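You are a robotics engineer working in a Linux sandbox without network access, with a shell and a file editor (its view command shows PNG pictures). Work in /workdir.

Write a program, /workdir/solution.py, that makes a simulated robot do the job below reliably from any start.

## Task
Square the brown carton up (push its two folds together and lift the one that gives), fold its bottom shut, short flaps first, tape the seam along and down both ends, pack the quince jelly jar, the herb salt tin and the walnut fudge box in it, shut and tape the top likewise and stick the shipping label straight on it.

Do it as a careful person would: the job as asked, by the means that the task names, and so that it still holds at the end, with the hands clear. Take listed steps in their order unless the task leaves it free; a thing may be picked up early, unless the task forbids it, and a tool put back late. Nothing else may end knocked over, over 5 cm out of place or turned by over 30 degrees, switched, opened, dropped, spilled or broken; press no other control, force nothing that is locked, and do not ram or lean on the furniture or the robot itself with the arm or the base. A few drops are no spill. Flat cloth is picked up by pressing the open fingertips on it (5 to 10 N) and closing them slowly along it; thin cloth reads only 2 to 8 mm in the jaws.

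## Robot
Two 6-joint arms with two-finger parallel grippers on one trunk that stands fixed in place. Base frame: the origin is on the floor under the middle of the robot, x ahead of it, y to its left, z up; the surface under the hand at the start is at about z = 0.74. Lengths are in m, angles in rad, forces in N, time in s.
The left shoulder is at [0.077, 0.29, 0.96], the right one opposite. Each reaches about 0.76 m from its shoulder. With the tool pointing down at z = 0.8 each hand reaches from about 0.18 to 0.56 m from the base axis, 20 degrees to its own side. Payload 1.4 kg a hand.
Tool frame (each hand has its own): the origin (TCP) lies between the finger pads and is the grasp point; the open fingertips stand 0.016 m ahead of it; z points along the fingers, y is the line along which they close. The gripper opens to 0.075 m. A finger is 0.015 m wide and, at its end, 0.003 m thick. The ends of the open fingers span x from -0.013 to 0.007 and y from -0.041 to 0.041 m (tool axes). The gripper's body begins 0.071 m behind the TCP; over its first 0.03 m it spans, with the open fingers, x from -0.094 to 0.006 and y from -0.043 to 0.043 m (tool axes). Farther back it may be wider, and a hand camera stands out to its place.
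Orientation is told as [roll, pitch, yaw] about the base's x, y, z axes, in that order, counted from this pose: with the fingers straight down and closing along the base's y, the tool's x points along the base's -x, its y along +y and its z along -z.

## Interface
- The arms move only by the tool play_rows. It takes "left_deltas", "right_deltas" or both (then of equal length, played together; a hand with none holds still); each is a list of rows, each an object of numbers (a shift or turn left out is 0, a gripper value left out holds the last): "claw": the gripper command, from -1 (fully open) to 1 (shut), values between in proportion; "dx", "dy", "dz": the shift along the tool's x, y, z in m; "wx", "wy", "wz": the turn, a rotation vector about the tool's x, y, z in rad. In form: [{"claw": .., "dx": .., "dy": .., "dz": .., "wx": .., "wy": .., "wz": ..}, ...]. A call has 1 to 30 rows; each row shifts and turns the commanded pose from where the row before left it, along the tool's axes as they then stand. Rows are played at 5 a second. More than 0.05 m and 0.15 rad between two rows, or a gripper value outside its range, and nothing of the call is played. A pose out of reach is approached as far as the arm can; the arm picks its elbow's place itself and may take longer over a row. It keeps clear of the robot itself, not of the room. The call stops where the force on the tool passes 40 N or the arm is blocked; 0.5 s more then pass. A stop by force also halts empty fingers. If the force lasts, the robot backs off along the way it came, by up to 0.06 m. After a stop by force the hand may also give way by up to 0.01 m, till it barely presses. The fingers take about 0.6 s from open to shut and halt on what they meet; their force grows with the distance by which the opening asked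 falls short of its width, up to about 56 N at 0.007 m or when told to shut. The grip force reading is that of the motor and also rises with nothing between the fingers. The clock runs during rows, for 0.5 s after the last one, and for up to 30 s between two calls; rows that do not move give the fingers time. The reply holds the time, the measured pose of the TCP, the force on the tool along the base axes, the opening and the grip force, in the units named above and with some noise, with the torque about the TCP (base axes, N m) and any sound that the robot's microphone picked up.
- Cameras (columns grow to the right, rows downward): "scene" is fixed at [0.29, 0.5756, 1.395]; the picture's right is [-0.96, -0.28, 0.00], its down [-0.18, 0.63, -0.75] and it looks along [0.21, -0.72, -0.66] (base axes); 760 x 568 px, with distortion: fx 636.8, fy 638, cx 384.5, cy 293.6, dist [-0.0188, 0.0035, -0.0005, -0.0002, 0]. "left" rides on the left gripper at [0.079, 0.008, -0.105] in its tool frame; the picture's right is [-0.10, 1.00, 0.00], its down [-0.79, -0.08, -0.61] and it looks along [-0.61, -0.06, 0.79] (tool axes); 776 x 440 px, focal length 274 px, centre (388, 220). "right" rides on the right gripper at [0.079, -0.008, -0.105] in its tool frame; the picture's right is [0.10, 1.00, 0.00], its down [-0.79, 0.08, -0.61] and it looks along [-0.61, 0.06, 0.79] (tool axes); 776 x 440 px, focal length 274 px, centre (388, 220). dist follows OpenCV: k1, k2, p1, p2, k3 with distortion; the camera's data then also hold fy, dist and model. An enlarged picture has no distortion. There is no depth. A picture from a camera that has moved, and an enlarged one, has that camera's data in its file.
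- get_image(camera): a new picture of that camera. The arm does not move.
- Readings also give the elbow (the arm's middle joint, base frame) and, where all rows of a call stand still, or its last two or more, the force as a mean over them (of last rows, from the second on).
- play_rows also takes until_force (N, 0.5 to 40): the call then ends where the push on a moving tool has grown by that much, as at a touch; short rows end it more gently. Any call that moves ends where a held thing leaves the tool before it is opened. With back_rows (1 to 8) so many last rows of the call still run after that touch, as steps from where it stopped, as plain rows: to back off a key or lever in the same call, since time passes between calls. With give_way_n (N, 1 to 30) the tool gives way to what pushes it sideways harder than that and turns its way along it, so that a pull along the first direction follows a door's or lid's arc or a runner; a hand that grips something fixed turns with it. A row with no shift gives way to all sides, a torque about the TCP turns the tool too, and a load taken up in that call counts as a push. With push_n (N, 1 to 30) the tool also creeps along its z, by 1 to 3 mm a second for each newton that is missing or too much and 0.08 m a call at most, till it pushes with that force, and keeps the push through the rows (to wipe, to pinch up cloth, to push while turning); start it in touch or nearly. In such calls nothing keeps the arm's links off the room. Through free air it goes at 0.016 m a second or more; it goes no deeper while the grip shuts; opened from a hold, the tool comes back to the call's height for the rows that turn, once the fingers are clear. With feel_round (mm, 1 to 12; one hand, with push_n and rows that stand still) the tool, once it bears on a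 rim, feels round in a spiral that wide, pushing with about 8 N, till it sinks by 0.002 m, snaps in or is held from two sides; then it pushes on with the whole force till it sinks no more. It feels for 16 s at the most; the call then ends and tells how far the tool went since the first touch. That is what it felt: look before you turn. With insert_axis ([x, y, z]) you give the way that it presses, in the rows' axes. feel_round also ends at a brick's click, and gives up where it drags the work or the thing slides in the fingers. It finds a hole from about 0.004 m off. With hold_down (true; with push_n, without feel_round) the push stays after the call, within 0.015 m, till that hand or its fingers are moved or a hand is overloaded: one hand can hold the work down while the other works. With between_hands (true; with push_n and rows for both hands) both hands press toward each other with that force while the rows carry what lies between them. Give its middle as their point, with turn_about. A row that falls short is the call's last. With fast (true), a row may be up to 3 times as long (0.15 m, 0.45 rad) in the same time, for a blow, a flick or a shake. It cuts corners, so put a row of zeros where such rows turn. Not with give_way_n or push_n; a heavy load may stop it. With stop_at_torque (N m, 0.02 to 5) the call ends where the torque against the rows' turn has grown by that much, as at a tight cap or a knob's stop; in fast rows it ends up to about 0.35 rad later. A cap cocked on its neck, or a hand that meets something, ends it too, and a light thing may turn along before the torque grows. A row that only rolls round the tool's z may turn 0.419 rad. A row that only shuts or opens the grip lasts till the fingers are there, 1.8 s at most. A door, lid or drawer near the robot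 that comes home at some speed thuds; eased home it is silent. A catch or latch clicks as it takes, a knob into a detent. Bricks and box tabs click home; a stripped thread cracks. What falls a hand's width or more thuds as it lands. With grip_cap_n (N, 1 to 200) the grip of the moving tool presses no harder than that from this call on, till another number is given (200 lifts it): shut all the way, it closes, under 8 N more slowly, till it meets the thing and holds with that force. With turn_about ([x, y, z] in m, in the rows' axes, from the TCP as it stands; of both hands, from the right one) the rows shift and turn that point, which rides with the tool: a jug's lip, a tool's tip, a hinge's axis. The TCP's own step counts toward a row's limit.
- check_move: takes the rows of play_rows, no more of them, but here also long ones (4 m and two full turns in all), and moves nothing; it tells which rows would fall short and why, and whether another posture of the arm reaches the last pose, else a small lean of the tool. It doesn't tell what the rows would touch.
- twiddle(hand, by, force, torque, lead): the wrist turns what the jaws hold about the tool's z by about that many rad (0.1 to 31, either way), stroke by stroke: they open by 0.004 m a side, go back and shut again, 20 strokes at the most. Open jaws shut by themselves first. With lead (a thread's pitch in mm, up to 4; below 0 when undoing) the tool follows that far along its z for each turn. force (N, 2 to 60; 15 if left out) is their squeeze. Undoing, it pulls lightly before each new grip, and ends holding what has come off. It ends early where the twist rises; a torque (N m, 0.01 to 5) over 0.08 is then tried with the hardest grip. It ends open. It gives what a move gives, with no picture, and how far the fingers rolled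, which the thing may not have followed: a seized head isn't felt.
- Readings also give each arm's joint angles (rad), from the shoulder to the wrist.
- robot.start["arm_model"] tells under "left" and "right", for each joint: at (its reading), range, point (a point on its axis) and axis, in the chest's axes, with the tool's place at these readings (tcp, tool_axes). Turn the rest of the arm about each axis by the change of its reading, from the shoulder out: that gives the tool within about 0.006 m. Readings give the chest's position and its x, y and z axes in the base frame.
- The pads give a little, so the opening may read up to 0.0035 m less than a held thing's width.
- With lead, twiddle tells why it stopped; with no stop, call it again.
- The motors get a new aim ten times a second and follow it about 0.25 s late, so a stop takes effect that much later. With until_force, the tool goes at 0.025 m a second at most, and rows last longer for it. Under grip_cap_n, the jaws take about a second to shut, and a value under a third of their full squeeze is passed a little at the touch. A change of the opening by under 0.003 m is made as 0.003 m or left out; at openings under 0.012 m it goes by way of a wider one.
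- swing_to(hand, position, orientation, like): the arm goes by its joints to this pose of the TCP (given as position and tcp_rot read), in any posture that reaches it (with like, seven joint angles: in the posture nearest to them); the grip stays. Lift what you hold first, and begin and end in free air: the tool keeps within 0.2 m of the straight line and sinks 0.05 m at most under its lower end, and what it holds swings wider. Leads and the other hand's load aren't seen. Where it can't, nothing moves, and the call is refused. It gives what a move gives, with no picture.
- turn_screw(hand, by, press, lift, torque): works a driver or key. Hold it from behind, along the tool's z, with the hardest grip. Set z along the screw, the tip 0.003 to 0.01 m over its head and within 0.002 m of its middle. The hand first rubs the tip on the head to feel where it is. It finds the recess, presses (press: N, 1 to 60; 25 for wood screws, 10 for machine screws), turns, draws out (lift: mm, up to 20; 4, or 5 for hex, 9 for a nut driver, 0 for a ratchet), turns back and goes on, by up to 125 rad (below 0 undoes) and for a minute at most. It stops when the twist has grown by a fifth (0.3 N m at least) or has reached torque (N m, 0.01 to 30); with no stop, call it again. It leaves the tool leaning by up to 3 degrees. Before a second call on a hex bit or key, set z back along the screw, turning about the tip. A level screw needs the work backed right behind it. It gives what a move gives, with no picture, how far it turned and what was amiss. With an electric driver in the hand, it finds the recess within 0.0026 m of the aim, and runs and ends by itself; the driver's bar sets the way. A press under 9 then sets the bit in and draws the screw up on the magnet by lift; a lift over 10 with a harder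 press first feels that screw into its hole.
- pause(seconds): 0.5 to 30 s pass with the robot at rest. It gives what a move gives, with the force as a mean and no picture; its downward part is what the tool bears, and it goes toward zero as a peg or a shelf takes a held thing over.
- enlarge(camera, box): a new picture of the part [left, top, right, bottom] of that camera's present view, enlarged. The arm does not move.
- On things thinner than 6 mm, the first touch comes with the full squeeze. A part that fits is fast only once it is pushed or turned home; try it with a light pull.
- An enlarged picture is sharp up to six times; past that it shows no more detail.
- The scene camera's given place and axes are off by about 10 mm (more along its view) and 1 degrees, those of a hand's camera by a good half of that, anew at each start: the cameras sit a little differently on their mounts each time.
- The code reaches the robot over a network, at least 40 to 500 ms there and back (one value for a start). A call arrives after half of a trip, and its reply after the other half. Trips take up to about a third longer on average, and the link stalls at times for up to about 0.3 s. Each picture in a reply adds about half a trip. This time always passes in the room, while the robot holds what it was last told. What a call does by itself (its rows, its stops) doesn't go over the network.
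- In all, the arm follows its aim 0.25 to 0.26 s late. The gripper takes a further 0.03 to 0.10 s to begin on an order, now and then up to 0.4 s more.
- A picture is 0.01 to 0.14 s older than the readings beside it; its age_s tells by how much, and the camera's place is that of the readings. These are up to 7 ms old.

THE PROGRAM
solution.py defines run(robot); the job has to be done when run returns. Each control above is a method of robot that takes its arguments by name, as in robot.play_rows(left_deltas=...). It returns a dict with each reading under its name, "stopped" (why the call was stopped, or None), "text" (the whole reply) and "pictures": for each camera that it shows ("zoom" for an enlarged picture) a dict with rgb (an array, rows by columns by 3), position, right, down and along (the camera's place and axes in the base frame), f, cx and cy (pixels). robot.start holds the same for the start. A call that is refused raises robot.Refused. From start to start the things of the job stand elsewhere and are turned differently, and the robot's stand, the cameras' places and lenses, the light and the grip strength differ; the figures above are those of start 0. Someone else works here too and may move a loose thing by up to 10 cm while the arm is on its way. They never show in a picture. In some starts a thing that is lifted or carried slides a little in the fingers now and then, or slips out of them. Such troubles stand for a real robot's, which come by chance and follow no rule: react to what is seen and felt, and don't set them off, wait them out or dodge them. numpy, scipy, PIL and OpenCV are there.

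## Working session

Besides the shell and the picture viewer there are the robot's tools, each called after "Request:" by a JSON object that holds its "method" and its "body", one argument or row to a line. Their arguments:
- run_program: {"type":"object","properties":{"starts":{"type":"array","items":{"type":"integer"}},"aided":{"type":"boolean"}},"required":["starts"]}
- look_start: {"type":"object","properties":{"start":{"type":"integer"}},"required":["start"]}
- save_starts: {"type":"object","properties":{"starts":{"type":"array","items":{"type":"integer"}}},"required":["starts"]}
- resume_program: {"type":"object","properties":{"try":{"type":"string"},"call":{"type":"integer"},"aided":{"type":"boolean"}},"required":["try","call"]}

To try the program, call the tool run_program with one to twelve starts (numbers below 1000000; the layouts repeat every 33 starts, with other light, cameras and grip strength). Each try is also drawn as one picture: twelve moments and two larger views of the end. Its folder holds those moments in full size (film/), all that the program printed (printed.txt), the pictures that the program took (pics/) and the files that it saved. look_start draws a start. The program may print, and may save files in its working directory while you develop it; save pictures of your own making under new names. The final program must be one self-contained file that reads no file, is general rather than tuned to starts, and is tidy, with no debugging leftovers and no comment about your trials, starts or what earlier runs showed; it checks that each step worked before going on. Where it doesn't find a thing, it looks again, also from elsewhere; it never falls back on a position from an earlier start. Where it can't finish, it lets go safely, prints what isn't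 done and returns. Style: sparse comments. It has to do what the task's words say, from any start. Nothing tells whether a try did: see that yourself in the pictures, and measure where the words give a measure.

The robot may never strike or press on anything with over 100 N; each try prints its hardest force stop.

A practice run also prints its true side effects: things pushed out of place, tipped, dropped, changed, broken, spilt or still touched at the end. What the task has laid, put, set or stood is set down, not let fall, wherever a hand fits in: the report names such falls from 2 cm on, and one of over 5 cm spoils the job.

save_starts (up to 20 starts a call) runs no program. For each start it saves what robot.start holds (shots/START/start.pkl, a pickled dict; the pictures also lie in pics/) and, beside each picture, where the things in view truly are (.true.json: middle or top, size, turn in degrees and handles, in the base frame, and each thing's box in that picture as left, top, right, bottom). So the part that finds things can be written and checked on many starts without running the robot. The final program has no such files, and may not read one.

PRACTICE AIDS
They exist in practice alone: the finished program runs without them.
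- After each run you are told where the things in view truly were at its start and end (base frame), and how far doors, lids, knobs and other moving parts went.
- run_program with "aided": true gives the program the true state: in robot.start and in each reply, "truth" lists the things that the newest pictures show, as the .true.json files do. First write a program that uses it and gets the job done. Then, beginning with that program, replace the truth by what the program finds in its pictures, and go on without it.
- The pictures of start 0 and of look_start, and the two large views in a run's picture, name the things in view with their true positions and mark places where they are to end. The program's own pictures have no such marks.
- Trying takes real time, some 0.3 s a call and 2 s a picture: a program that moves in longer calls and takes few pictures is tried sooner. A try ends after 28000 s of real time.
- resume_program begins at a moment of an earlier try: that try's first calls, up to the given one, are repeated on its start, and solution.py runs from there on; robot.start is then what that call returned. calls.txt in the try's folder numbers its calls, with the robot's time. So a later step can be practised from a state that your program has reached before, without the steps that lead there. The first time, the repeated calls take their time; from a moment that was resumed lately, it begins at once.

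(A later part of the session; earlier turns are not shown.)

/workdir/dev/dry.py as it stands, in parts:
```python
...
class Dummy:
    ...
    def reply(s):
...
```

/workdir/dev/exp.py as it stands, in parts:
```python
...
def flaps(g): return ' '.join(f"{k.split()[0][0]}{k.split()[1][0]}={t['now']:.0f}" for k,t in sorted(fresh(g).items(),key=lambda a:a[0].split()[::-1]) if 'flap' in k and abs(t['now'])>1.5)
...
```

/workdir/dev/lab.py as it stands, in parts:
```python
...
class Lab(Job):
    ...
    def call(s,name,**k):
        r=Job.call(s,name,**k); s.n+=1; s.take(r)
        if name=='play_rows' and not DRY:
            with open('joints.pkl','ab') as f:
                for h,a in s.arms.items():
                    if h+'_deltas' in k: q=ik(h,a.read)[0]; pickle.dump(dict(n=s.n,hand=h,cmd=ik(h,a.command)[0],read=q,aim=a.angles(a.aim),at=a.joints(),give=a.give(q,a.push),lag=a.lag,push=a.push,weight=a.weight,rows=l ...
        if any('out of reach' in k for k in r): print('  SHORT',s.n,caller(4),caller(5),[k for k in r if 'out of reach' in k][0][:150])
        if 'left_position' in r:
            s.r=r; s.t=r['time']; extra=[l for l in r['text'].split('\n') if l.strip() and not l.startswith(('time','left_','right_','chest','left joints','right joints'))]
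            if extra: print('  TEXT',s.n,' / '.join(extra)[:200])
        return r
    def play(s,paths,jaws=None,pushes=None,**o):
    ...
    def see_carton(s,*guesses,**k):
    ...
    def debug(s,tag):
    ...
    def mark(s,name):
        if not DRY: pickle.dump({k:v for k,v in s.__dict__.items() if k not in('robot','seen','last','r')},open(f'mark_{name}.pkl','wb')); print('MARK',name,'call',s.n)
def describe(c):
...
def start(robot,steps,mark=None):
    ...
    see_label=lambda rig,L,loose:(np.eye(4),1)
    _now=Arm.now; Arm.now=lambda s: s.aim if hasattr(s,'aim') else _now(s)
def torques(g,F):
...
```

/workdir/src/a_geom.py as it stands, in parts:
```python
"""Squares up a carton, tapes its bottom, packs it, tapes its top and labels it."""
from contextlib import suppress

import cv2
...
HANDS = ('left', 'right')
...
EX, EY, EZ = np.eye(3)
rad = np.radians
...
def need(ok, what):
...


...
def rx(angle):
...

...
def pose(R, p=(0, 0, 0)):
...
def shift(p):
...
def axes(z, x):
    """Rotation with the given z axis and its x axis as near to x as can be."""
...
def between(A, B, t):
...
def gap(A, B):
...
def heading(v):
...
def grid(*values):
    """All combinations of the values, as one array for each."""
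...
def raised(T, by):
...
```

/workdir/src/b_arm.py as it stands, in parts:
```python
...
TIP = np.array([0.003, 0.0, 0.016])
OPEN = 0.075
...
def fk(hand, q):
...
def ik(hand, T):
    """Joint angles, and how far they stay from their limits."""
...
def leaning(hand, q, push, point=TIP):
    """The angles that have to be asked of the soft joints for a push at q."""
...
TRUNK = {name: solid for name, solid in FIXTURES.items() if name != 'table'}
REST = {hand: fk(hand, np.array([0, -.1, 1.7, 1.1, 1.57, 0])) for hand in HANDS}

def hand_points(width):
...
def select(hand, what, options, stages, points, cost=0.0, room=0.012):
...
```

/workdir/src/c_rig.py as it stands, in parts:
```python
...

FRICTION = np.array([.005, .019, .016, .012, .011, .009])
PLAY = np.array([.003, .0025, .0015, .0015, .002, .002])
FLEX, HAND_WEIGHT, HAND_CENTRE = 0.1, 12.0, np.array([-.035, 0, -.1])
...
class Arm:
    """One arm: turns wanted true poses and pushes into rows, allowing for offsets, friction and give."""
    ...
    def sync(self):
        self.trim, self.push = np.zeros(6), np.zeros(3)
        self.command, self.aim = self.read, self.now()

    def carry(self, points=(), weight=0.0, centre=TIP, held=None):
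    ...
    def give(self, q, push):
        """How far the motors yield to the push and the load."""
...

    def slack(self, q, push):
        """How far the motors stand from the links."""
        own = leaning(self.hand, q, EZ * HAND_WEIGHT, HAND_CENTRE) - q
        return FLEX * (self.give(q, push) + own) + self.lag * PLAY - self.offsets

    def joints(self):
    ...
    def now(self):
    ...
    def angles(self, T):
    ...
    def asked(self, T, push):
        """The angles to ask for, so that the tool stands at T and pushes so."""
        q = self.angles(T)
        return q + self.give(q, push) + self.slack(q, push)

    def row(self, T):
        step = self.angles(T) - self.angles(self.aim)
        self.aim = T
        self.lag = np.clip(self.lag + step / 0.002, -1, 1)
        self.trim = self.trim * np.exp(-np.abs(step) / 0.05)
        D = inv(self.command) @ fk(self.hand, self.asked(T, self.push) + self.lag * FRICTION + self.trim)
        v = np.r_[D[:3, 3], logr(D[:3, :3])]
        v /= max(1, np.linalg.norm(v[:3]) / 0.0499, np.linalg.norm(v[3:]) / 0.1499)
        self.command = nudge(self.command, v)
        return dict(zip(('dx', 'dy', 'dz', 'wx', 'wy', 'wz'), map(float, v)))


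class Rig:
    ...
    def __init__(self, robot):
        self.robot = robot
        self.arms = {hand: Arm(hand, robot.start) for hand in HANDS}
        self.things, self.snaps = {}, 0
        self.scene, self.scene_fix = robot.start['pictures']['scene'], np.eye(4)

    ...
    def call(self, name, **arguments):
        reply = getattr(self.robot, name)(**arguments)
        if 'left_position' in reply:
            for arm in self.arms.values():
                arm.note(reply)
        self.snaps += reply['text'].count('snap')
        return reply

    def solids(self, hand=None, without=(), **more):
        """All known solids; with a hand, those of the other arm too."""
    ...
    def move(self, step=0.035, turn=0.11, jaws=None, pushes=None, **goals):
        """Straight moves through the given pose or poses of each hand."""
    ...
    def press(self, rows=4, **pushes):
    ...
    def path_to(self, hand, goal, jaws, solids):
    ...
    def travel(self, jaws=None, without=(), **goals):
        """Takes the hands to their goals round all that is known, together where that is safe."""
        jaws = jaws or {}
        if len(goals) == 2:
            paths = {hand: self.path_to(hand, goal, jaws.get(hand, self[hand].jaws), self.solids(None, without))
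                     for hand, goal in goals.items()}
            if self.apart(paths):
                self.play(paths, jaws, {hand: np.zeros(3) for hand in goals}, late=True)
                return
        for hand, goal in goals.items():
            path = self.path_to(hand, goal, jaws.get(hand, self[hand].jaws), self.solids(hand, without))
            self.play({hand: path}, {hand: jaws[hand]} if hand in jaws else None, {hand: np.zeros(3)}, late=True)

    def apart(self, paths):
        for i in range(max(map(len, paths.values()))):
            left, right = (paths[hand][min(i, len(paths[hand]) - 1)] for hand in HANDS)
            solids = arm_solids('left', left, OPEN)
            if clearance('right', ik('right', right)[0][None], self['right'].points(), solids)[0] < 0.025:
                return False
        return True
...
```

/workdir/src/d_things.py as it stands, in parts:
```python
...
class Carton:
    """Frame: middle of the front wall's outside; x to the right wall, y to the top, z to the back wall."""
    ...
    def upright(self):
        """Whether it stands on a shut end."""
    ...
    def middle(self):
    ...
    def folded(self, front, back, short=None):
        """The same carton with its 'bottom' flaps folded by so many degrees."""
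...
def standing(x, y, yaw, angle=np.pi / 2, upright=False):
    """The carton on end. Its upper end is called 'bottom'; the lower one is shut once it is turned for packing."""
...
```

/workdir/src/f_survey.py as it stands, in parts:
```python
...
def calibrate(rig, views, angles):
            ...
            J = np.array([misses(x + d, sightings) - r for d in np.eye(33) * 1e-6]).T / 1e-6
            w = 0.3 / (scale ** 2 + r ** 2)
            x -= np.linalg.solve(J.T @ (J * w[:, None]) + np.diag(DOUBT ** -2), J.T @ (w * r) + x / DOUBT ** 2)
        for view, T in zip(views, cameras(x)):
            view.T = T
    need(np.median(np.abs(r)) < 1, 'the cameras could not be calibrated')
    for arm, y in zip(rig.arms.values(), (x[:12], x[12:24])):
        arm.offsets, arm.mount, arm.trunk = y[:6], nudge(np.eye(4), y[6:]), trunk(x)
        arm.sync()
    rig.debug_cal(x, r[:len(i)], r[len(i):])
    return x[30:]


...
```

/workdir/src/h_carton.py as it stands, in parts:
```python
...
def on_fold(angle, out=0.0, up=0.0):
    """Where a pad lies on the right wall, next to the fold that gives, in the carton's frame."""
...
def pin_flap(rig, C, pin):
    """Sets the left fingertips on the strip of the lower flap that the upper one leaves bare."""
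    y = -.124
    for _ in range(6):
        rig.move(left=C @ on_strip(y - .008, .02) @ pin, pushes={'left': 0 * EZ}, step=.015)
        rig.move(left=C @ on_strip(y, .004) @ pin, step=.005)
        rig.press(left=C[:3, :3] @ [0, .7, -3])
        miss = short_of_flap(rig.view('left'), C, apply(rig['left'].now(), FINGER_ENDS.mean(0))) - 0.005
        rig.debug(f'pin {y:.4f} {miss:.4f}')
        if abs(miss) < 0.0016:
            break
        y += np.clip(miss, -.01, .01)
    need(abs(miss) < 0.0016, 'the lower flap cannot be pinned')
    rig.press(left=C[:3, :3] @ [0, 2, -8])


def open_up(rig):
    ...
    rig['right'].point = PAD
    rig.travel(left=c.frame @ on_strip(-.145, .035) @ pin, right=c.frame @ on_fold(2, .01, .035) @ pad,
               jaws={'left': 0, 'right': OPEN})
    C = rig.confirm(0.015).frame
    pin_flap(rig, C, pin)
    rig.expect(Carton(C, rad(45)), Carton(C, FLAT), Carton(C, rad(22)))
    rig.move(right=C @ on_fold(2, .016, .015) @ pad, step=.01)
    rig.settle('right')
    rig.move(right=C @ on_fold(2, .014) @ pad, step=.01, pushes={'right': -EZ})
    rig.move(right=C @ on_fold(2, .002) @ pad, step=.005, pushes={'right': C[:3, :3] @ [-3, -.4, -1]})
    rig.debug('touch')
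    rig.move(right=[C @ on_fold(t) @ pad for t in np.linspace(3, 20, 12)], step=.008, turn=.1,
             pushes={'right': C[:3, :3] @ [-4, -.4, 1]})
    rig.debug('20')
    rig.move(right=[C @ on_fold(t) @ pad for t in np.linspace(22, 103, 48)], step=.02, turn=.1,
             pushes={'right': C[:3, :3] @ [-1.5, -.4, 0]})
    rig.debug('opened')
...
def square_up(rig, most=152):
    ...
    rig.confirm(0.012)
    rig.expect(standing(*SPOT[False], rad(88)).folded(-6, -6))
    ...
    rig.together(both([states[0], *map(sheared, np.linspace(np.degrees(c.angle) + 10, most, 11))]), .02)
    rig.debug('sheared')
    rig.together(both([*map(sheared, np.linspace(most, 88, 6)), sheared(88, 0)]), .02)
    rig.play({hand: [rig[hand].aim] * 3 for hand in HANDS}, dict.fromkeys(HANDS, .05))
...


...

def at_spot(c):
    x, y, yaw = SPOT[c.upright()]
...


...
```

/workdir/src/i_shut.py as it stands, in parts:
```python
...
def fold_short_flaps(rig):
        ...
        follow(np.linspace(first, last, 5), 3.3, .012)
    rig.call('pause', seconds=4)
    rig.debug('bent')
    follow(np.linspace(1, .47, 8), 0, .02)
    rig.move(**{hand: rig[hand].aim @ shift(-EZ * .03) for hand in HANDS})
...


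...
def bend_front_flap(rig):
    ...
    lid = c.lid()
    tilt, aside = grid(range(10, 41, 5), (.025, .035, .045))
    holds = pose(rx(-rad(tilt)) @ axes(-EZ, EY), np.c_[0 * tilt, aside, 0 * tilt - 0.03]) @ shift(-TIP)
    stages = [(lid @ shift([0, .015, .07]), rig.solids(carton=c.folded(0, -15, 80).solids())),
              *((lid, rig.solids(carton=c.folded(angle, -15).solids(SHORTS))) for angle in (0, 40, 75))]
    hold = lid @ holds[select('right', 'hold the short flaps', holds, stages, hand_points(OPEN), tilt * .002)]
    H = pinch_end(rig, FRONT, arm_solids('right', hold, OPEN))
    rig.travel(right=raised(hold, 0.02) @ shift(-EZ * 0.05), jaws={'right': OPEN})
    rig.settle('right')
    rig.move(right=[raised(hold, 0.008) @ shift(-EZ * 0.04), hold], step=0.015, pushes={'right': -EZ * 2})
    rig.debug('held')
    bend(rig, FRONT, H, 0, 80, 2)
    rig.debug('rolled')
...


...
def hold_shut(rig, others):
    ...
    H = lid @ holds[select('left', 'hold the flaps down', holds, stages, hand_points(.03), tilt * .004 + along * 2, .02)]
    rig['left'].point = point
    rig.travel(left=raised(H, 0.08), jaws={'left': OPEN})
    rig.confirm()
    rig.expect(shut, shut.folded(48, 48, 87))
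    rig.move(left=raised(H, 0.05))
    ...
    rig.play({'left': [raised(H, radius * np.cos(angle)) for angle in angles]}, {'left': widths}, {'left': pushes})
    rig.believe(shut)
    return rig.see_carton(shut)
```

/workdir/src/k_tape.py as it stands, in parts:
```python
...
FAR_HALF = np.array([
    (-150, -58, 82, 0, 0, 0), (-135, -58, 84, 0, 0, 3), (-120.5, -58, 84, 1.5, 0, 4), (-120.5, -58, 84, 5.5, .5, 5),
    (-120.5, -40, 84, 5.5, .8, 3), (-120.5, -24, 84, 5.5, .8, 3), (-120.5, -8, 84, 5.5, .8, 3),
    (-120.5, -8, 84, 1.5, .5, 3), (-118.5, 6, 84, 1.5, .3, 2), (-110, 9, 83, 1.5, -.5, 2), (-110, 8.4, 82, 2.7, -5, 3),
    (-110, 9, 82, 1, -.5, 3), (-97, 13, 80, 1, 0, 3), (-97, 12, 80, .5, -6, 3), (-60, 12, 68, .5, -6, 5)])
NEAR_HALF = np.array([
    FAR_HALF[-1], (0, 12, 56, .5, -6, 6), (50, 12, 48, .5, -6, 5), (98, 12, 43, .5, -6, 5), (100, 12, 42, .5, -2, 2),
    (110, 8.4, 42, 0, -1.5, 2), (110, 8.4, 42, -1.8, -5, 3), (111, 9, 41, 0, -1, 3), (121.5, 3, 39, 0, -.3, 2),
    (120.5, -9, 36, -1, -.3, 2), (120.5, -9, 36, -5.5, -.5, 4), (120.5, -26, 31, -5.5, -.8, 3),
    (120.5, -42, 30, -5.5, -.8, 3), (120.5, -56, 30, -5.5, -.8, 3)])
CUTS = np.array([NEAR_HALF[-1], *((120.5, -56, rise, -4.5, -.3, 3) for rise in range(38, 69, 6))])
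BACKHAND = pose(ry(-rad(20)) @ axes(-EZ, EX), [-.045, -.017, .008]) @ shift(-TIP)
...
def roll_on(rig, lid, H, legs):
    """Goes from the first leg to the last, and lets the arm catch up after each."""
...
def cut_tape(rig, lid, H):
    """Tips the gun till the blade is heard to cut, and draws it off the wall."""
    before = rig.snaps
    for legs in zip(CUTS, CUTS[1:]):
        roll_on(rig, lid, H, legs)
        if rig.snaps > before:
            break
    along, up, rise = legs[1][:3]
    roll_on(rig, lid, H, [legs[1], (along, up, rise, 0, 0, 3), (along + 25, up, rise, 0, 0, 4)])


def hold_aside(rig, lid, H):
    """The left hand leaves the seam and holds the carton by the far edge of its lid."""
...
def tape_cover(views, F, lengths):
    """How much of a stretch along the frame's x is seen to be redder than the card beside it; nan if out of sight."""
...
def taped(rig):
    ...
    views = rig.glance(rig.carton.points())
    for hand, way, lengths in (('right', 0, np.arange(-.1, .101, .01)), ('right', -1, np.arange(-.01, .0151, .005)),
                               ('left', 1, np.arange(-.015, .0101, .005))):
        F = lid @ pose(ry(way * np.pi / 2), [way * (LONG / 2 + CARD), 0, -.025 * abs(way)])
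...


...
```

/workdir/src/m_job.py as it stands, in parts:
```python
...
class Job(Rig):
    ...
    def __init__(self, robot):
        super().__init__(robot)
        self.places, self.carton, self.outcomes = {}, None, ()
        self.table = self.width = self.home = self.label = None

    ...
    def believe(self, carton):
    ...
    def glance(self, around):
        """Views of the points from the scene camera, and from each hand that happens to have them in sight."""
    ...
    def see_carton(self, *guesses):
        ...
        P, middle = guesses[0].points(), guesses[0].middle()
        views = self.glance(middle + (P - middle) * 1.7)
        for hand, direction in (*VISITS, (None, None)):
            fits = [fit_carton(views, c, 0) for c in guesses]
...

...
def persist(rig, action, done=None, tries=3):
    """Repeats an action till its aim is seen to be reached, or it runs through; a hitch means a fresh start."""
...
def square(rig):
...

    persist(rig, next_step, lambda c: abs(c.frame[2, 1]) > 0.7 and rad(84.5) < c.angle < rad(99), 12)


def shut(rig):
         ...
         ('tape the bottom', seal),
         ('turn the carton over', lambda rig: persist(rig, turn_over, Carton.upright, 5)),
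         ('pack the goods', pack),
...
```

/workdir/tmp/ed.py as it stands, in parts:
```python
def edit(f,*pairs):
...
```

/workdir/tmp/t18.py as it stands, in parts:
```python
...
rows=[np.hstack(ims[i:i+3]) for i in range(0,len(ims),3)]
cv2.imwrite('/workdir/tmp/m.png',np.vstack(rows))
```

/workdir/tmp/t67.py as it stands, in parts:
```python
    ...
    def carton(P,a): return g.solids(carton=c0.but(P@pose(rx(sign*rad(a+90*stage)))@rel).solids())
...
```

```bash
cd /workdir && grep -v "^   [0-9]" runs/079_start0/printed.txt | grep -v "TEXT" | cut -c1-210 | sed -n '151,230p'; sed -n '414,462p' runs/079_start0/calls.txt | cut -c1-100 | tail -22
```

```text
[672 1180s] pinch_end? [ 467 -189  795] yaw=135 up=-1.00 wall=92.1 lb=82 rb=70 | err=[-0.3  0.9 -0.3] rot=[ 0.   0.  -1.1] wall+0.5  slr:0.60/2.0 
[679 1191s] (held) [ 467 -189  795] yaw=135 up=-1.00 wall=92.2 lb=100 rb=100 l:[ 71 -75  51] e=[ 0  0 -2] r:[ -2  37 -15] e=[-1  1 16]
[681 1195s] (rolled) [ 467 -188  795] yaw=135 up=-1.00 wall=92.2 fb=78 lb=100 rb=100 l:[ 69 -17   6] e=[-3  4 -1] r:[ -4  36 -15] e=[-2 -2 16]
[689 1205s] let_spring [ 467 -188  795] yaw=135 up=-1.00 wall=92.2 fb=44 lb=84 rb=88 | err=[ 0.1  0.6 -0.2] rot=[-0.   0.  -0.7] wall+0.3  slr:0.57/2.1 
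  low l bend a long flap: m=0.21 z=[ 0.69 -0.7  -0.17]
[693 1209s] pinch_end? [ 467 -188  795] yaw=135 up=-1.00 wall=92.2 fb=44 lb=84 rb=88 | err=[-0.   0.6 -0.3] rot=[-0.  -0.  -0.7] wall-0.0 lb+6 slr:0.59/2.0 
[701 1227s] (rolled) [ 468 -189  795] yaw=134 up=-1.00 wall=91.0 bb=80 fb=43 lb=89 rb=89 l:[80 19  4] e=[ 1 -1 -4] r:[-11 149 178] e=[-1 -1  4]
[707 1232s] let_spring [ 468 -188  795] yaw=134 up=-1.00 wall=91.0 bb=45 fb=43 lb=87 rb=87 | err=[ 0.6 -0.  -0.3] rot=[ 0.   0.  -0.9] wall+1.3  slr:0.66/2.0 
MARK s7 call 707
[711 1239s] hold_shut? [ 468 -188  795] yaw=134 up=-1.00 wall=91.0 bb=45 fb=43 lb=87 rb=87 | err=[-0.1  0.5 -0.3] rot=[ 0.  -0.  -0.3] wall+0.9  slr:0.69/2.0 
[717 1247s] hold_shut [ 468 -188  795] yaw=134 up=-1.00 wall=91.0 bb=90 fb=90 lb=90 rb=90 | err=[-0.1  0.6 -0.3] rot=[ 0.   0.  -0.7] wall+1.1  slr:0.70/2.0 
  low r take the gun: m=0.52 z=[ 0.3   0.17 -0.94]
[719 1254s] pick_up gun at [ 350 -669] moved [ 0 -1] err [-6.  -1.3] -0.4 tilt 0 1
MARK ready1 call 728
[773 1347s] put_down gun at [ 350 -666] moved [0 2] err [-6.  -0.1] 0.3 tilt 0 1
[775 1347s] taped [ 468 -188  795] yaw=134 up=-1.00 wall=91.0 bb=90 fb=90 rb=90 | err=[ 1.4 -4.8 -0.2] rot=[-0.   0.  -0.7] wall+1.2  sl:0.71/2.9 
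  tape sl 1.0
  tape slr 1.0
  tape slrl 1.0
[783 1364s] HITCH the tape does not run all the way
[784 1364s] (HITCH the tape does not run all the way) [ 468 -188  795] yaw=134 up=-1.00 wall=91.0 bb=90 fb=90 lb=90 rb=90 l:[ 419 -270  169] e=[-1 -1 -5] r:[-261  466  -40] e=[ 4  0 -3]
[798 1393s] persist [ 468 -188  795] yaw=134 up=-1.00 wall=91.0 bb=90 fb=90 lb=90 rb=90 | err=[-0.1 -1.9 -0.3] rot=[-0.   0.  -1.1] wall+0.7  slr:0.41/2.2 slrr:0.65/1.9 
[802 1399s] hold_shut? [ 468 -188  795] yaw=134 up=-1.00 wall=91.0 bb=90 fb=90 lb=90 rb=90 | err=[-0.3  0.6 -0.2] rot=[ 0.  -0.  -0.8] wall+0.7  slr:0.70/1.9 
[809 1408s] hold_shut [ 468 -188  795] yaw=134 up=-1.00 wall=91.0 bb=90 fb=90 lb=90 rb=90 | err=[ 0.1  0.2 -0.2] rot=[ 0.  -0.  -0.8] wall+1.0  slr:0.64/2.1 
  low r take the gun: m=0.52 z=[ 0.3   0.17 -0.94]
[811 1414s] pick_up gun at [ 350 -668] moved [ 0 -2] err [-6.4 -1.8] 0.0 tilt 0 1
MARK ready1 call 819
[864 1507s] put_down gun at [ 350 -666] moved [0 2] err [-6.   0.8] -0.0 tilt 0 1
[869 1514s] taped [ 505 -155  795] yaw=129 up=-1.00 wall=91.1  | err=[-0.4 -1.7 -0.3] rot=[-0.   0.  -0.7] wall+0.7  sl:0.45/3.6 slr:0.80/2.0 
  tape sl 1.0
  tape slr 1.0
  tape slr 1.0
[876 1534s] HITCH the tape does not run all the way
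[877 1534s] (HITCH the tape does not run all the way) [ 505 -155  795] yaw=129 up=-1.00 wall=91.1  l:[ 443 -180  165] e=[ 3  0 -9] r:[-307  490  -36] e=[ 2 -1  1]
[888 1551s] persist [ 505 -155  795] yaw=129 up=-1.00 wall=91.1 bb=90 fb=90 lb=90 rb=90 | err=[ 2.4 -1.3 -0.2] rot=[-0.  -0.  -1.5] wall+0.4  slr:0.56/2.5 
[892 1557s] hold_shut? [ 505 -155  795] yaw=129 up=-1.00 wall=91.1 bb=90 fb=90 lb=90 rb=90 | err=[-0.   0.4 -0.2] rot=[-0.  -0.  -0.6] wall+0.6  slr:0.69/2.0 
[899 1565s] hold_shut [ 505 -155  795] yaw=129 up=-1.00 wall=91.1 bb=90 fb=90 lb=90 rb=90 | err=[ 0.9 -0.8 -0.3] rot=[-0.   0.  -0.8] wall+1.4  slr:0.72/2.0 
  low r take the gun: m=0.52 z=[ 0.3   0.17 -0.94]
[901 1572s] pick_up gun at [ 350 -668] moved [ 0 -2] err [-6.2 -1.2] -0.3 tilt 0 1
MARK ready1 call 908
  low l hold_aside: m=0.00 z=[ 0.16 -0.15 -0.98]
     p=[514 -66 865] z=[ 0.16 -0.15 -0.98] q=[0.6  1.27 0.31 1.35 1.54 1.87] m=0.00 carton ('front', 'bottom') 0
     p=[514 -66 865] z=[ 0.16 -0.15 -0.98] q=[0.6  1.27 0.31 1.35 1.54 1.87] m=0.00 carton ('front', 'bottom') 0
     p=[514 -66 865] z=[ 0.16 -0.15 -0.98] q=[0.6  1.27 0.31 1.35 1.54 1.87] m=0.00 handle -16
     p=[514 -66 865] z=[ 0.16 -0.15 -0.98] q=[0.6  1.27 0.31 1.35 1.54 1.87] m=0.00 right arm 6 -26
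     p=[514 -66 865] z=[ 0.16 -0.15 -0.98] q=[0.6  1.27 0.31 1.35 1.54 1.87] m=0.00 right arm 6 -10
     p=[514 -66 865] z=[ 0.16 -0.15 -0.98] q=[0.6  1.38 0.37 1.45 1.61 1.86] m=0.00 right arm 10 -28
     p=[514 -66 865] z=[ 0.16 -0.15 -0.98] q=[0.6  1.38 0.37 1.45 1.61 1.86] m=0.00 handle -40
     p=[514 -66 865] z=[ 0.16 -0.15 -0.98] q=[0.6  1.38 0.37 1.45 1.61 1.86] m=0.00 right arm 6 -42
     p=[514 -66 865] z=[ 0.16 -0.15 -0.98] q=[0.6  1.38 0.37 1.45 1.61 1.86] m=0.00 right arm 6 -42
     p=[514 -66 865] z=[ 0.16 -0.15 -0.98] q=[0.6  1.38 0.37 1.45 1.61 1.86] m=0.00 right arm 10 -29
[922 1607s] HITCH the left hand finds no way to hold the carton
[923 1607s] (HITCH the left hand finds no way to hold the carton) [ 505 -155  795] yaw=129 up=-1.00 wall=91.1 bb=90 fb=90 rb=90 l:[53 -3 -4] e=[16  0 -4] r:[-57   0  13] e=[ 4 -1  1]
[935 1633s] put_down gun at [ 348 -667] moved [-2  2] err [-5.   0.6] -0.0 tilt 0 1
[939 1639s] persist [ 506 -156  795] yaw=129 up=-1.00 wall=91.1 bb=90 fb=90 lb=90 rb=90 | err=[-0.1 -2.3 -0.2] rot=[-0.  0.  0.] wall+0.6  slr:0.62/2.1 
[942 1639s] taped [ 506 -156  795] yaw=129 up=-1.00 wall=91.1 bb=90 fb=90 lb=90 rb=90 | err=[-0.4 -2.5 -0.2] rot=[-0.   0.  -0.1] wall+0.7  slr:0.62/2.0 
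  tape slr 1.0
  tape slrr 1.0
  tape slrr 1.0
MARK s8 call 948
[951 1652s] stick_label [ 506 -156  795] yaw=129 up=-1.00 wall=91.1 bb=90 fb=90 lb=90 rb=90 | err=[-0.3 -3.3 -0.2] rot=[-0.  0. -0.] wall+0.6  slr:0.53/2.0 
[954 1663s] take_label label at [606 134] moved [-2  2] err [-2.1 -0.9] -0.0 tilt 0 1
  label slr [-2.8 -4.7 -8.7  1.3  3.8  2.4] 0.33 [4.3 2.4 5. ] true [ 2 -4 -6] -6.2 28
  label slrr [ 0.2 -3.  -6.6  0.2  5.9 -0.7] 0.51 [1.1 1.2 1.8] true [ 2 -5 -4] -6.2 28
  label slrrr [ 1.  -4.7 -4.7  0.9  6.9  0.4] 0.57 [0.8 1.  1.3] true [ 2 -6 -3] -6.2 28
[974 1699s] stick_label [ 506 -156  795] yaw=129 up=-1.00 wall=91.1 bb=90 fb=90 lb=90 rb=90 | err=[ 1.   0.5 -0.2] rot=[-0.   0.   0.7] wall+0.8  slr:0.56/2.4 
  label slr [ 2.1 -4.8  2.9 -0.   0.  -0. ] 0.56 [0.9 0.9 1.5] true [ 0 -4  1] 1.4 0
  label slrr [ 1.4 -3.5  2.3  0.   0.   0. ] 0.67 [0.7 0.7 1.1] true [ 0 -4  1] 1.4 0
MARK s9 call 1009
[1011 1764s] pick_up gun at [ 353 -665] moved [5 2] err [-0.1  2.4] 0.2 tilt 0 1
[1022 1781s] put_down gun at [ 490 -444] moved [-4  0] err [0.3 0.4] 0.6 tilt 0 1
MARK s10 call 1023
441 749.9 s play_rows
442 751.1 s play_rows
443 752.6 s play_rows
444 753.9 s play_rows
445 755.2 s play_rows
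446 756.6 s play_rows
447 757.9 s play_rows
448 759.2 s play_rows
449 760.5 s play_rows
450 761.8 s play_rows
451 763.3 s play_rows
452 764.9 s play_rows
453 766.2 s play_rows
454 769.7 s play_rows
455 776.9 s play_rows
456 778.7 s play_rows
457 780.4 s play_rows
458 781.9 s play_rows
459 784.1 s play_rows
460 785.8 s play_rows
461 786.0 s get_image
462 786.4 s enlarge
```

```bash
cd /workdir && awk '/MARK ready0 call 414/,/put_down gun/' runs/079_start0/printed.txt | grep -v "stops so far" | cut -c1-150 | tail -32; awk '/MARK ready1 call 819/,/put_down gun/' runs/079_start0/printed.txt | cut -c1-170 | sed 's/ \/ stops so far.*//' | tail -50; ls runs/079_start0/film
```

```text
   416 [-120.5  -58.    84.     1.5    0. ] at [-123    0  -57] w 21.6 F [-7. -1. -2.] 
   417 [-120.5  -58.    84.     5.5    0.5] at [-125   -1  -56] w 21.6 F [-11.  -2.  -2.] 
   418 [-120.5  -40.    84.     5.5    0.8] at [-125   -1  -41] w 21.6 F [-6.  1. -8.] 
   419 [-120.5  -24.    84.     5.5    0.8] at [-125   -1  -27] w 21.6 F [-5.  1. -8.] 
   420 [-120.5   -8.    84.     5.5    0.8] at [-125   -1   -8] w 21.6 F [-0.  3. -8.] 
   421 [-120.5   -8.    84.     1.5    0.5] at [-121   -1   -7] w 21.6 F [ 3.  3. -7.] 
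   422 [-118.5    6.    84.     1.5    0.3] at [-116   -2    6] w 21.6 F [ 4.  2. -7.] 
   423 [-110.     9.    83.     1.5   -0.5] at [-104   -4   13] w 21.6 F [-4. -2. -0.] 
   424 [-110.     8.4   82.     2.7   -5. ] at [-104   -5   15] w 21.6 F [-6. -1.  4.] 
   425 [-110.     9.    82.     1.    -0.5] at [-102   -4   13] w 21.6 F [ 1.  0. -6.] 
   426 [-97.  13.  80.   1.   0.] at [-81  -2  13] w 21.6 F [-5. -2. -1.] 
   427 [-97.   12.   80.    0.5  -6. ] at [-83  -2  15] w 21.6 F [-4. -1.  6.] 
   428 [-60.   12.   68.    0.5  -6. ] at [-57   0  14] w 21.6 F [-3. -1.  4.] 
   434 [ 0.  12.  56.   0.5 -6. ] at [ 6 -1 13] w 21.6 F [-0. -3.  4.] 
   435 [50.  12.  48.   0.5 -6. ] at [51 -5 14] w 21.6 F [0. 2. 5.] 
   436 [98.  12.  43.   0.5 -6. ] at [97 -4 13] w 21.6 F [-2.  1. -0.] 
   437 [100.   12.   42.    0.5  -2. ] at [101  -1  13] w 21.6 F [ 0. -0.  2.] 
   438 [110.    8.4  42.    0.   -1.5] at [105   0  13] w 21.6 F [-2.  1. -1.] 
   439 [110.    8.4  42.   -1.8  -5. ] at [104   1  13] w 21.6 F [-1. -1.  2.] 
   440 [111.   9.  41.   0.  -1.] at [104   3  13] w 21.6 F [-2.  1. -1.] 
   441 [121.5   3.   39.    0.   -0.3] at [120   1   2] w 21.6 F [-0.  1. -2.] 
   442 [120.5  -9.   36.   -1.   -0.3] at [122   2 -15] w 21.6 F [ 1.  0. -2.] 
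   443 [120.5  -9.   36.   -5.5  -0.5] at [123   1 -15] w 21.6 F [ 4. -0. -2.] 
   444 [120.5 -26.   31.   -5.5  -0.8] at [116   6 -32] w 21.6 F [ 4.  1. -2.] 
   445 [120.5 -42.   30.   -5.5  -0.8] at [116   4 -44] w 21.6 F [ 4.  0. -2.] 
   446 [120.5 -56.   30.   -5.5  -0.8] at [115   5 -57] w 21.6 F [ 4.  0. -2.] 
   447 [120.5 -56.   38.   -4.5  -0.3] at [115   2 -49] w 21.6 F [ 4. -0. -6.] 
   448 [120.5 -56.   44.   -4.5  -0.3] at [114   3 -51] w 21.6 F [ 5.  0. -6.] 
   449 [120.5 -56.   50.   -4.5  -0.3] at [114   3 -53] w 21.6 F [ 5.  2. -6.] 
   450 [120.5 -56.   50.    0.    0. ] at [116   3 -55] w 21.6 F [-0. -1. -8.] 
   451 [145.5 -56.   50.    0.    0. ] at [143   1 -60] w 21.6 F [-3.  2. -6.] 
[461 786s] put_down gun at [ 350 -667] moved [-1  0] err [-6.  -0.2] -0.0 tilt 0 1
   832 [-97.   12.   80.    0.5  -6. ] at [-84  -4  15] w 21.6 F [-4. -2.  5.] 
  TEXT 833 heard: rip
   833 [-60.   12.   68.    0.5  -6. ] at [-54   1  14] w 21.6 F [-3. -2.  4.] 
  TEXT 834 stops so far: 1, the hardest at 53 N
  TEXT 835 stops so far: 1, the hardest at 53 N
  TEXT 836 stops so far: 1, the hardest at 53 N
  TEXT 837 stops so far: 1, the hardest at 53 N
  TEXT 838 stops so far: 1, the hardest at 53 N
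  TEXT 839 heard: rip
   839 [ 0.  12.  56.   0.5 -6. ] at [ 6 -4 13] w 21.6 F [-2. -3.  2.] 
  TEXT 840 heard: rip
   840 [50.  12.  48.   0.5 -6. ] at [51 -5 14] w 21.6 F [-1. -2.  4.] 
  TEXT 841 heard: rip
   841 [98.  12.  43.   0.5 -6. ] at [98 -2 14] w 21.6 F [-3.  3.  1.] 
  TEXT 842 stops so far: 1, the hardest at 53 N
   842 [100.   12.   42.    0.5  -2. ] at [103  -2  13] w 21.6 F [-0. -0.  0.] 
  TEXT 843 stops so far: 1, the hardest at 53 N
   843 [110.    8.4  42.    0.   -1.5] at [114  -1   6] w 21.6 F [-2.  3. -4.] 
  TEXT 844 stops so far: 1, the hardest at 53 N
   844 [110.    8.4  42.   -1.8  -5. ] at [118   4  -6] w 21.6 F [ 1.  1. -3.] 
  TEXT 845 stops so far: 1, the hardest at 53 N
   845 [111.   9.  41.   0.  -1.] at [120   3  -3] w 21.6 F [-1.  0. -4.] 
  TEXT 846 stops so far: 1, the hardest at 53 N
   846 [121.5   3.   39.    0.   -0.3] at [123   3  -2] w 21.6 F [-0. -1. -1.] 
  TEXT 847 heard: rip
   847 [120.5  -9.   36.   -1.   -0.3] at [121   6 -17] w 21.6 F [ 1.  0. -2.] 
  TEXT 848 stops so far: 1, the hardest at 53 N
   848 [120.5  -9.   36.   -5.5  -0.5] at [122   1 -15] w 21.6 F [ 5. -0. -2.] 
  TEXT 849 heard: rip
   849 [120.5 -26.   31.   -5.5  -0.8] at [122   5 -35] w 21.6 F [ 5.  0. -2.] 
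  TEXT 850 heard: rip
   850 [120.5 -42.   30.   -5.5  -0.8] at [122   3 -48] w 21.6 F [ 5. -2. -1.] 
  TEXT 851 heard: snap, rip
   851 [120.5 -56.   30.   -5.5  -0.8] at [121   3 -59] w 21.6 F [ 5. -0. -0.] 
  TEXT 852 heard: snap, rip
   852 [120.5 -56.   38.   -4.5  -0.3] at [121  -2 -50] w 21.6 F [ 7. -2. -5.] 
  TEXT 853 stops so far: 1, the hardest at 53 N
   853 [120.5 -56.   38.    0.    0. ] at [118   1 -54] w 21.6 F [ 2. -2. -6.] 
  TEXT 854 stops so far: 1, the hardest at 53 N
   854 [145.5 -56.   38.    0.    0. ] at [145  -1 -55] w 21.6 F [-3.  3. -5.] 
  TEXT 855 stops so far: 1, the hardest at 53 N
  TEXT 856 stops so far: 1, the hardest at 53 N
  TEXT 857 stops so far: 1, the hardest at 53 N
  TEXT 858 heard: snap
  TEXT 859 stops so far: 1, the hardest at 53 N
  TEXT 860 stops so far: 1, the hardest at 53 N
  TEXT 861 stops so far: 1, the hardest at 53 N
  TEXT 862 stops so far: 1, the hardest at 53 N
  TEXT 863 stops so far: 1, the hardest at 53 N
[864 1507s] put_down gun at [ 350 -666] moved [0 2] err [-6.   0.8] -0.0 tilt 0 1
00_0s.png
01_173s.png
02_268s.png
03_441s.png
04_669s.png
05_853s.png
06_915s.png
07_1071s.png
08_1195s.png
09_1514s.png
10_1608s.png
11_1784s.png
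```

```bash
cd /workdir && cat > tmp/e80.py <<'EOF'
import sys; sys.path.insert(0,'/workdir/tmp')
from ed import *
edit('src/b_arm.py',("REST = {hand: fk(hand, np.array([0, -.1, 1.7, 1.1, 1.57, 0])) for hand in HANDS}",
"REST = {'left': fk('left', np.array([.3, -.75, 1.8, 1.3, 1.57, -.3])),\n        'right': fk('right', np.array([.15, -.6, 1.85, 1.3, 1.57, .3]))}"))
edit('src/c_rig.py',
("FRICTION = np.array([.005, .019, .016, .012, .011, .009])\n","FRICTION = np.array([.006, .005, .007, .01, .012, .012])\nBEARING = np.array([1, 2.7, 2.2, 1, 1, 1])\n"),
("""        self.command, self.aim = self.read, self.now()
""","""        self.command, self.aim, self.doubt = self.read, self.now(), 1.0

    def realign(self):
        \"\"\"After a free move, corrects the running sum of the rows by where the arm has come to rest.\"\"\"
        if not self.weight:
            q = ik(self.hand, self.read)[0]
            self.command, self.doubt = between(self.command, fk(self.hand, q + self.drag(q)), self.doubt), 0.3
"""),
("""    def slack(self, q, push):
        \"\"\"How far the motors stand from the links.\"\"\"
        own = leaning(self.hand, q, EZ * HAND_WEIGHT, HAND_CENTRE) - q
        return FLEX * (self.give(q, push) + own) + self.lag * PLAY - self.offsets
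""","""    def own(self, q):
        return leaning(self.hand, q, EZ * HAND_WEIGHT, HAND_CENTRE) - q

    def slack(self, q, push):
        \"\"\"How far the motors stand from the links.\"\"\"
        return FLEX * (self.give(q, push) + self.own(q)) + self.lag * PLAY - self.offsets

    def drag(self, q):
        \"\"\"How far friction and weight keep the motors from their command.\"\"\"
        own = self.own(q)
        return self.lag * (FRICTION + 0.11 * np.abs(own * BEARING + self.give(q, self.push))) + 0.06 * own
"""),
("""        step = self.angles(T) - self.angles(self.aim)
""","""        q = self.angles(T)
        step = q - self.angles(self.aim)
"""),
("self.asked(T, self.push) + self.lag * FRICTION + self.trim)","self.asked(T, self.push) + self.drag(q) + self.trim)"),
("self.things, self.snaps = {}, 0","self.things, self.sounds = {}, []"),
("        self.snaps += reply['text'].count('snap')\n","        self.sounds += re.findall(r'\\b(?:rip|snap)\\b', reply['text'])\n"),
("""            if self.apart(paths):
                self.play(paths, jaws, {hand: np.zeros(3) for hand in goals}, late=True)
                return
        for hand, goal in goals.items():
            path = self.path_to(hand, goal, jaws.get(hand, self[hand].jaws), self.solids(hand, without))
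            self.play({hand: path}, {hand: jaws[hand]} if hand in jaws else None, {hand: np.zeros(3)}, late=True)
""","""            if self.apart(paths):
                self.sweep(paths, jaws)
                return
        for hand, goal in goals.items():
            path = self.path_to(hand, goal, jaws.get(hand, self[hand].jaws), self.solids(hand, without))
            self.sweep({hand: path}, jaws)

    def sweep(self, paths, jaws):
        self.play(paths, {hand: jaws[hand] for hand in paths if hand in jaws}, dict.fromkeys(paths, 0 * EZ), late=True)
        for hand, path in paths.items():
            if len(path) > 4 and gap(self[hand].now(), self[hand].aim)[0] < 0.03:
                self[hand].realign()
"""))
edit('src/a_geom.py',("from contextlib import suppress\n","import re\nfrom contextlib import suppress\n"))
edit('src/f_survey.py',("        arm.sync()\n","        arm.aim = arm.now()\n"))
edit('src/k_tape.py',
("""    (-150, -58, 82, 0, 0, 0), (-135, -58, 84, 0, 0, 3), (-120.5, -58, 84, 1.5, 0, 4), (-120.5, -58, 84, 5.5, .5, 5),
    (-120.5, -40, 84, 5.5, .8, 3), (-120.5, -24, 84, 5.5, .8, 3), (-120.5, -8, 84, 5.5, .8, 3),
""","""    (-150, -48, 82, 0, 0, 0), (-135, -48, 84, 0, 0, 3), (-120.5, -48, 84, 1.5, 0, 4), (-120.5, -48, 84, 5.5, .5, 5),
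    (-120.5, -35, 84, 5.5, .8, 3), (-120.5, -22, 84, 5.5, .8, 3), (-120.5, -8, 84, 5.5, .8, 3),
"""),
("""(120.5, -26, 31, -5.5, -.8, 3),
    (120.5, -42, 30, -5.5, -.8, 3), (120.5, -56, 30, -5.5, -.8, 3)])
CUTS = np.array([NEAR_HALF[-1], *((120.5, -56, rise,""","""(120.5, -22, 31, -5.5, -.8, 3),
    (120.5, -33, 30, -5.5, -.8, 3), (120.5, -43, 30, -5.5, -.8, 3)])
CUTS = np.array([NEAR_HALF[-1], *((120.5, -46, rise,"""),
("""    before = rig.snaps
    for legs in zip(CUTS, CUTS[1:]):
        roll_on(rig, lid, H, legs)
        if rig.snaps > before:
            break
""","""    for legs in zip(CUTS, CUTS[1:]):
        roll_on(rig, lid, H, legs)
        if rig.sounds[-1:] == ['snap'] and legs[1][2] > 45:
            break
"""),
("""(('right', 0, np.arange(-.1, .101, .01)), ('right', -1, np.arange(-.01, .0151, .005)),
                               ('left', 1, np.arange(-.015, .0101, .005))):""",
"""(('right', 0, np.arange(-.1, .101, .01)), ('right', -1, np.arange(-.005, .0151, .004)),
                               ('left', 1, np.arange(-.015, .0051, .004))):"""),
("""    before = rig.snaps
    roll_on(rig, lid, H, FAR_HALF)
    hold_aside(rig, lid, H)
    roll_on(rig, lid, H, NEAR_HALF)
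    whole = rig.snaps == before
    cut_tape(rig, lid, H)
    rig.press(left=0 * EZ)
    rig.move(left=raised(rig['left'].aim, 0.03))
    rig.travel(left=REST['left'])
""","""    rig.sounds.clear()
    roll_on(rig, lid, H, FAR_HALF)
    hold_aside(rig, lid, H)
    roll_on(rig, lid, H, NEAR_HALF[:-1])
    whole = 'snap' not in rig.sounds
    roll_on(rig, lid, H, NEAR_HALF[-2:])
    cut_tape(rig, lid, H)
    rig.debug('cut')
    rig.press(left=0 * EZ)
    rig.move(left=raised(rig['left'].aim, 0.03))
    rig.debug('lifted')
    rig.travel(left=REST['left'])
    rig.debug('left gone')
"""))
edit('src/i_shut.py',
("""    tilt, aside = grid(range(10, 41, 5), (.025, .035, .045))
    holds = pose(rx(-rad(tilt)) @ axes(-EZ, EY), np.c_[0 * tilt, aside, 0 * tilt - 0.03]) @ shift(-TIP)
    stages = [(lid @ shift([0, .015, .07]), rig.solids(carton=c.folded(0, -15, 80).solids())),
              *((lid, rig.solids(carton=c.folded(angle, -15).solids(SHORTS))) for angle in (0, 40, 75))]
    hold = lid @ holds[select('right', 'hold the short flaps', holds, stages, hand_points(OPEN), tilt * .002)]
""","""    tilt, aside = grid(range(12, 29, 2), np.arange(.02, .041, .004))
    holds = pose(rx(-rad(tilt)) @ axes(-EZ, EY), np.c_[0 * tilt, aside, 0 * tilt - 0.017]) @ shift(-TIP)
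    back = min(0, np.degrees(c.flaps.get(BACK, 0)))
    stages = [(lid @ shift([0, .015, .06]), rig.solids(carton=c.folded(0, back, 80).solids())),
              *((lid, rig.solids(carton=c.folded(angle, back).solids(SHORTS))) for angle in (0, 20, 40, 60, 75))]
    hold = lid @ holds[select('right', 'hold the short flaps', holds, stages, hand_points(OPEN))]
"""),
("""step=0.015, pushes={'right': -EZ * 2})
    rig.debug('held')
""","""step=0.015, pushes={'right': -EZ * 4})
    rig.press(right=-EZ * 6)
    rig.debug('held')
    need(rig['right'].now()[2, 3] < hold[2, 3] + 0.018, 'the short flaps do not go down')
"""),
("""    rig.believe(shut)
    return rig.see_carton(shut)
""","""    rig.debug('pressed')
    need(rig['left'].now()[2, 3] < H[2, 3] + 0.012, 'the long flaps do not go down')
    rig.believe(shut)
    return rig.see_carton(shut)
"""),
("""    rig['left'].point = point
    rig.travel(left=raised(H, 0.08), jaws={'left': OPEN})
""","""    rig['left'].point = point
    rig.things['carton'] = shut.folded(40, 40).solids()
    rig.travel(left=raised(H, 0.08), jaws={'left': OPEN})
"""))
edit('src/h_carton.py',
("""    rig.debug('sheared')
""","""    rig.call('pause', seconds=4)
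    rig.debug('sheared')
"""),
("step=.01, pushes={'right': -EZ})\n    rig.move(right=C @ on_fold(2, .002) @ pad, step=.005, pushes={'right': C[:3, :3] @ [-3, -.4, -1]})",
 "step=.01, pushes={'right': -EZ * 2.5})\n    rig.move(right=C @ on_fold(2, .002) @ pad, step=.005, pushes={'right': C[:3, :3] @ [-3.5, -.4, -2]})"),
("FINGER_ENDS.mean(0))) - 0.005","FINGER_ENDS.mean(0))) - 0.0042"),
("""def at_spot(c):""","""def turned_over(rig):
    \"\"\"Whether the carton stands upright. Its outline is the same either way up, so the tape has to tell.\"\"\"
    c = rig.carton
    if abs(c.frame[2, 1]) > 0.7:
        place = (*c.middle()[:2], heading(c.frame[:3, 0]), c.angle)
        bottom_up = standing(*place).folded(90, 90, 90)
        cover = tape_cover(rig.views, bottom_up.lid(), np.arange(-.08, .081, .01))
        if np.isfinite(cover) and c.upright() == (cover > 0.5):
            rig.believe(bottom_up if cover > 0.5 else standing(*place, True))
    return rig.carton.upright()


def at_spot(c):"""))
edit('src/m_job.py',
("self.places, self.carton, self.outcomes = {}, None, ()","self.places, self.carton, self.outcomes, self.views = {}, None, (), []"),
("        views = self.glance(middle + (P - middle) * 1.7)\n","        self.views = views = self.glance(middle + (P - middle) * 1.7)\n"),
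("persist(rig, turn_over, Carton.upright, 5)","persist(rig, turn_over, lambda c: turned_over(rig), 5)"),
("rad(84.5) < c.angle","rad(85) < c.angle"))
edit('dev/lab.py',
("not l.startswith(('time','left_','right_','chest','left joints','right joints'))","not l.startswith(('time','left_','right_','chest','left joints','right joints','stops so far'))"),
("if k not in('robot','seen','last','r')}","if k not in('robot','seen','last','r')}"),
("    _now=Arm.now;","    Arm.realign=lambda s:None\n    _now=Arm.now;"))
EOF
python tmp/e80.py && cat > solution.py <<'EOF'
import sys; sys.path.insert(0,'/workdir/dev')
from lab import *
def run(robot):
    start(robot,range(11))
EOF
bash tmp/dry.sh 3 60 200
```

```text
  low l square the carton: m=0.32 z=[ 0.38 -0.67 -0.64]
  low l fold a short flap: m=0.21 z=[ 0.08 -0.47 -0.88]
  low r fold a short flap: m=0.31 z=[ 0.34  0.57 -0.75]
  low l fold a short flap: m=0.21 z=[ 0.08 -0.47 -0.88]
  low r fold a short flap: m=0.31 z=[ 0.34  0.57 -0.75]
  low l bend a long flap: m=0.41 z=[ 0.67 -0.67 -0.31]
  low l bend a long flap: m=0.58 z=[ 0.67 -0.67 -0.31]
  low r take the gun: m=0.52 z=[ 0.3   0.17 -0.94]
  low r fold a short flap: m=0.56 z=[ 0.22  0.36 -0.91]
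  low r fold a short flap: m=0.56 z=[ 0.22  0.36 -0.91]
  low l bend a long flap: m=0.39 z=[ 0.7  -0.7  -0.17]
  low l bend a long flap: m=0.26 z=[ 0.67 -0.67 -0.31]
  low r take the gun: m=0.52 z=[ 0.3   0.17 -0.94]
dry ok 726.4999999999987
```

```bash
cd /workdir && grep -c "realign" src/c_rig.py && grep -c turned_over src/h_carton.py src/m_job.py && SKIP="low l square,low l fold,low r fold,low l bend,gun[ 360 -660]30,low r take the gun" timeout 570 python tmp/dall.py "range(11)" 2>&1 | cut -c1-260
```

```text
2
src/h_carton.py:1
src/m_job.py:1
0 (17s,732s): gun[ 380 -660]30; box[310 -20]; jar[390   0]; tin[390   0]
1 (16s,723s): box[310 -20]; jar[310 -20]; tin[310 -20]
2 (16s,732s): box[310 -20]; jar[310 -20]; tin[310 -20]
3 (16s,726s): box[310 -40]; jar[310 -20]; tin[310 -20]
4 (18s,786s): gun[ 360 -700]0; jar[550 100]; box[370 180]; slide[12  1]-10; box[370   0]; jar[370 -20]; tin[370 -20]
5 (40s,771s): gun[ 400 -660]10; jar[430 260]; slide[23  7]-20; box[310 -20]; jar[410  20]; tin[410  20]
6 (15s,743s): gun[ 360 -640]30; jar[430 320]; box[350   0]; jar[350 -20]; tin[350 -20]
7 (17s,757s): jar[390 260]; slide[ 0 30]0; CLOSE open_up 150 {'l:slab': 2}; box[310 -20]; jar[310 -20]; tin[310 -20]
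8 (15s,738s): gun[ 360 -620]40; jar[370 340]; box[330 -20]; jar[310 -20]; tin[310 -20]
9 (15s,728s): box[370   0]; jar[350 -20]; tin[350 -20]
10 (31s,733s): jar[330 220]; slide[63 31]10; jar[310 -20]; tin[310 -20]
11 (47s,763s): jar[330 260]; slide[48 37]-20; low l take the box: m=0.20; CLOSE pick_up 26 {'l:jar ': 2}; box[310 -20]; jar[310 -20]; tin[310 -20]
12 (15s,705s): jar[330 -20]; tin[330 -20]
13 (15s,724s): box[310 -20]; jar[310 -20]; tin[310 -20]
14 (15s,746s): jar[410 260]; box[330 -20]; jar[310 -20]; tin[310 -20]
15 (16s,768s): box[370 180]; jar[550 240]; box[330 -20]; jar[310 -20]; tin[310 -20]
16 (8s,320s): [153 320s] HITCH there is no room for the box; EXC ^^^^^^^^^^^^^^; File "/workdir/src/m_job.py", line 152, in persist; rig.debug('HITCH ' + reason); ~~~~~~~~~^^^^^^^^^^^^^^^^^^^; File "/workdir/dev/lab.py", line 132, in debug; if tag.startswith('
17 (19s,770s): gun[ 360 -660]10; jar[550 220]; slide[12  2]-10; box[370   0]; jar[350 -20]; tin[350 -20]
18 (34s,761s): jar[330 180]; slide[37 30]-10; box[310 -20]; jar[310 -20]; tin[310 -20]
19 (13s,726s): box[350   0]; jar[330 -20]; tin[330 -20]
20 (13s,724s): box[310 -20]; jar[310 -20]; tin[310 -20]
21 (15s,750s): gun[ 360 -640]30; jar[410 200]; box[330 -20]; jar[310 -20]; tin[310 -20]
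22 (36s,777s): box[390 220]; jar[550 220]; slide[-14  35]-10; box[390  20]; jar[370 -20]; tin[370 -20]
23 (17s,755s): jar[510 260]; box[310 -20]; jar[370 -20]; tin[370 -20]
24 (3s,0s): [0 0s] HITCH the right hand finds no way to take the gun; EXC   File "/workdir/src/m_job.py", line 152, in persist; rig.debug('HITCH ' + reason); ~~~~~~~~~^^^^^^^^^^^^^^^^^^^; File "/workdir/dev/lab.py", line 132, in debug; if tag.startswith('HITCH
25 (21s,763s): jar[530 260]; slide[ 0 30]0; box[350   0]; jar[350 -20]; tin[350 -20]
26 (18s,751s): jar[530 300]; box[310 -20]; jar[310 -20]; tin[310 -20]
27 (16s,728s): gun[ 360 -640]30; box[370   0]; jar[350 -20]; tin[350 -20]
28 (20s,765s): gun[ 380 -660]30; jar[550 220]; slide[12  3]-10; box[310 -20]; jar[390   0]; tin[390   0]
29 (10s,321s): [153 321s] HITCH there is no room for the box; EXC ^^^^^^^^^^^^^^; File "/workdir/src/m_job.py", line 152, in persist; rig.debug('HITCH ' + reason); ~~~~~~~~~^^^^^^^^^^^^^^^^^^^; File "/workdir/dev/lab.py", line 132, in debug; if tag.startswith(
30 (26s,758s): jar[410 280]; slide[37  2]-10; box[330 -20]; jar[330 -20]; tin[330 -20]
31 (18s,720s): box[350 -40]; jar[350 -20]; tin[350 -20]
32 (17s,750s): gun[ 380 -660]30; box[390  80]; box[390  60]; jar[390   0]; tin[390   0]
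```

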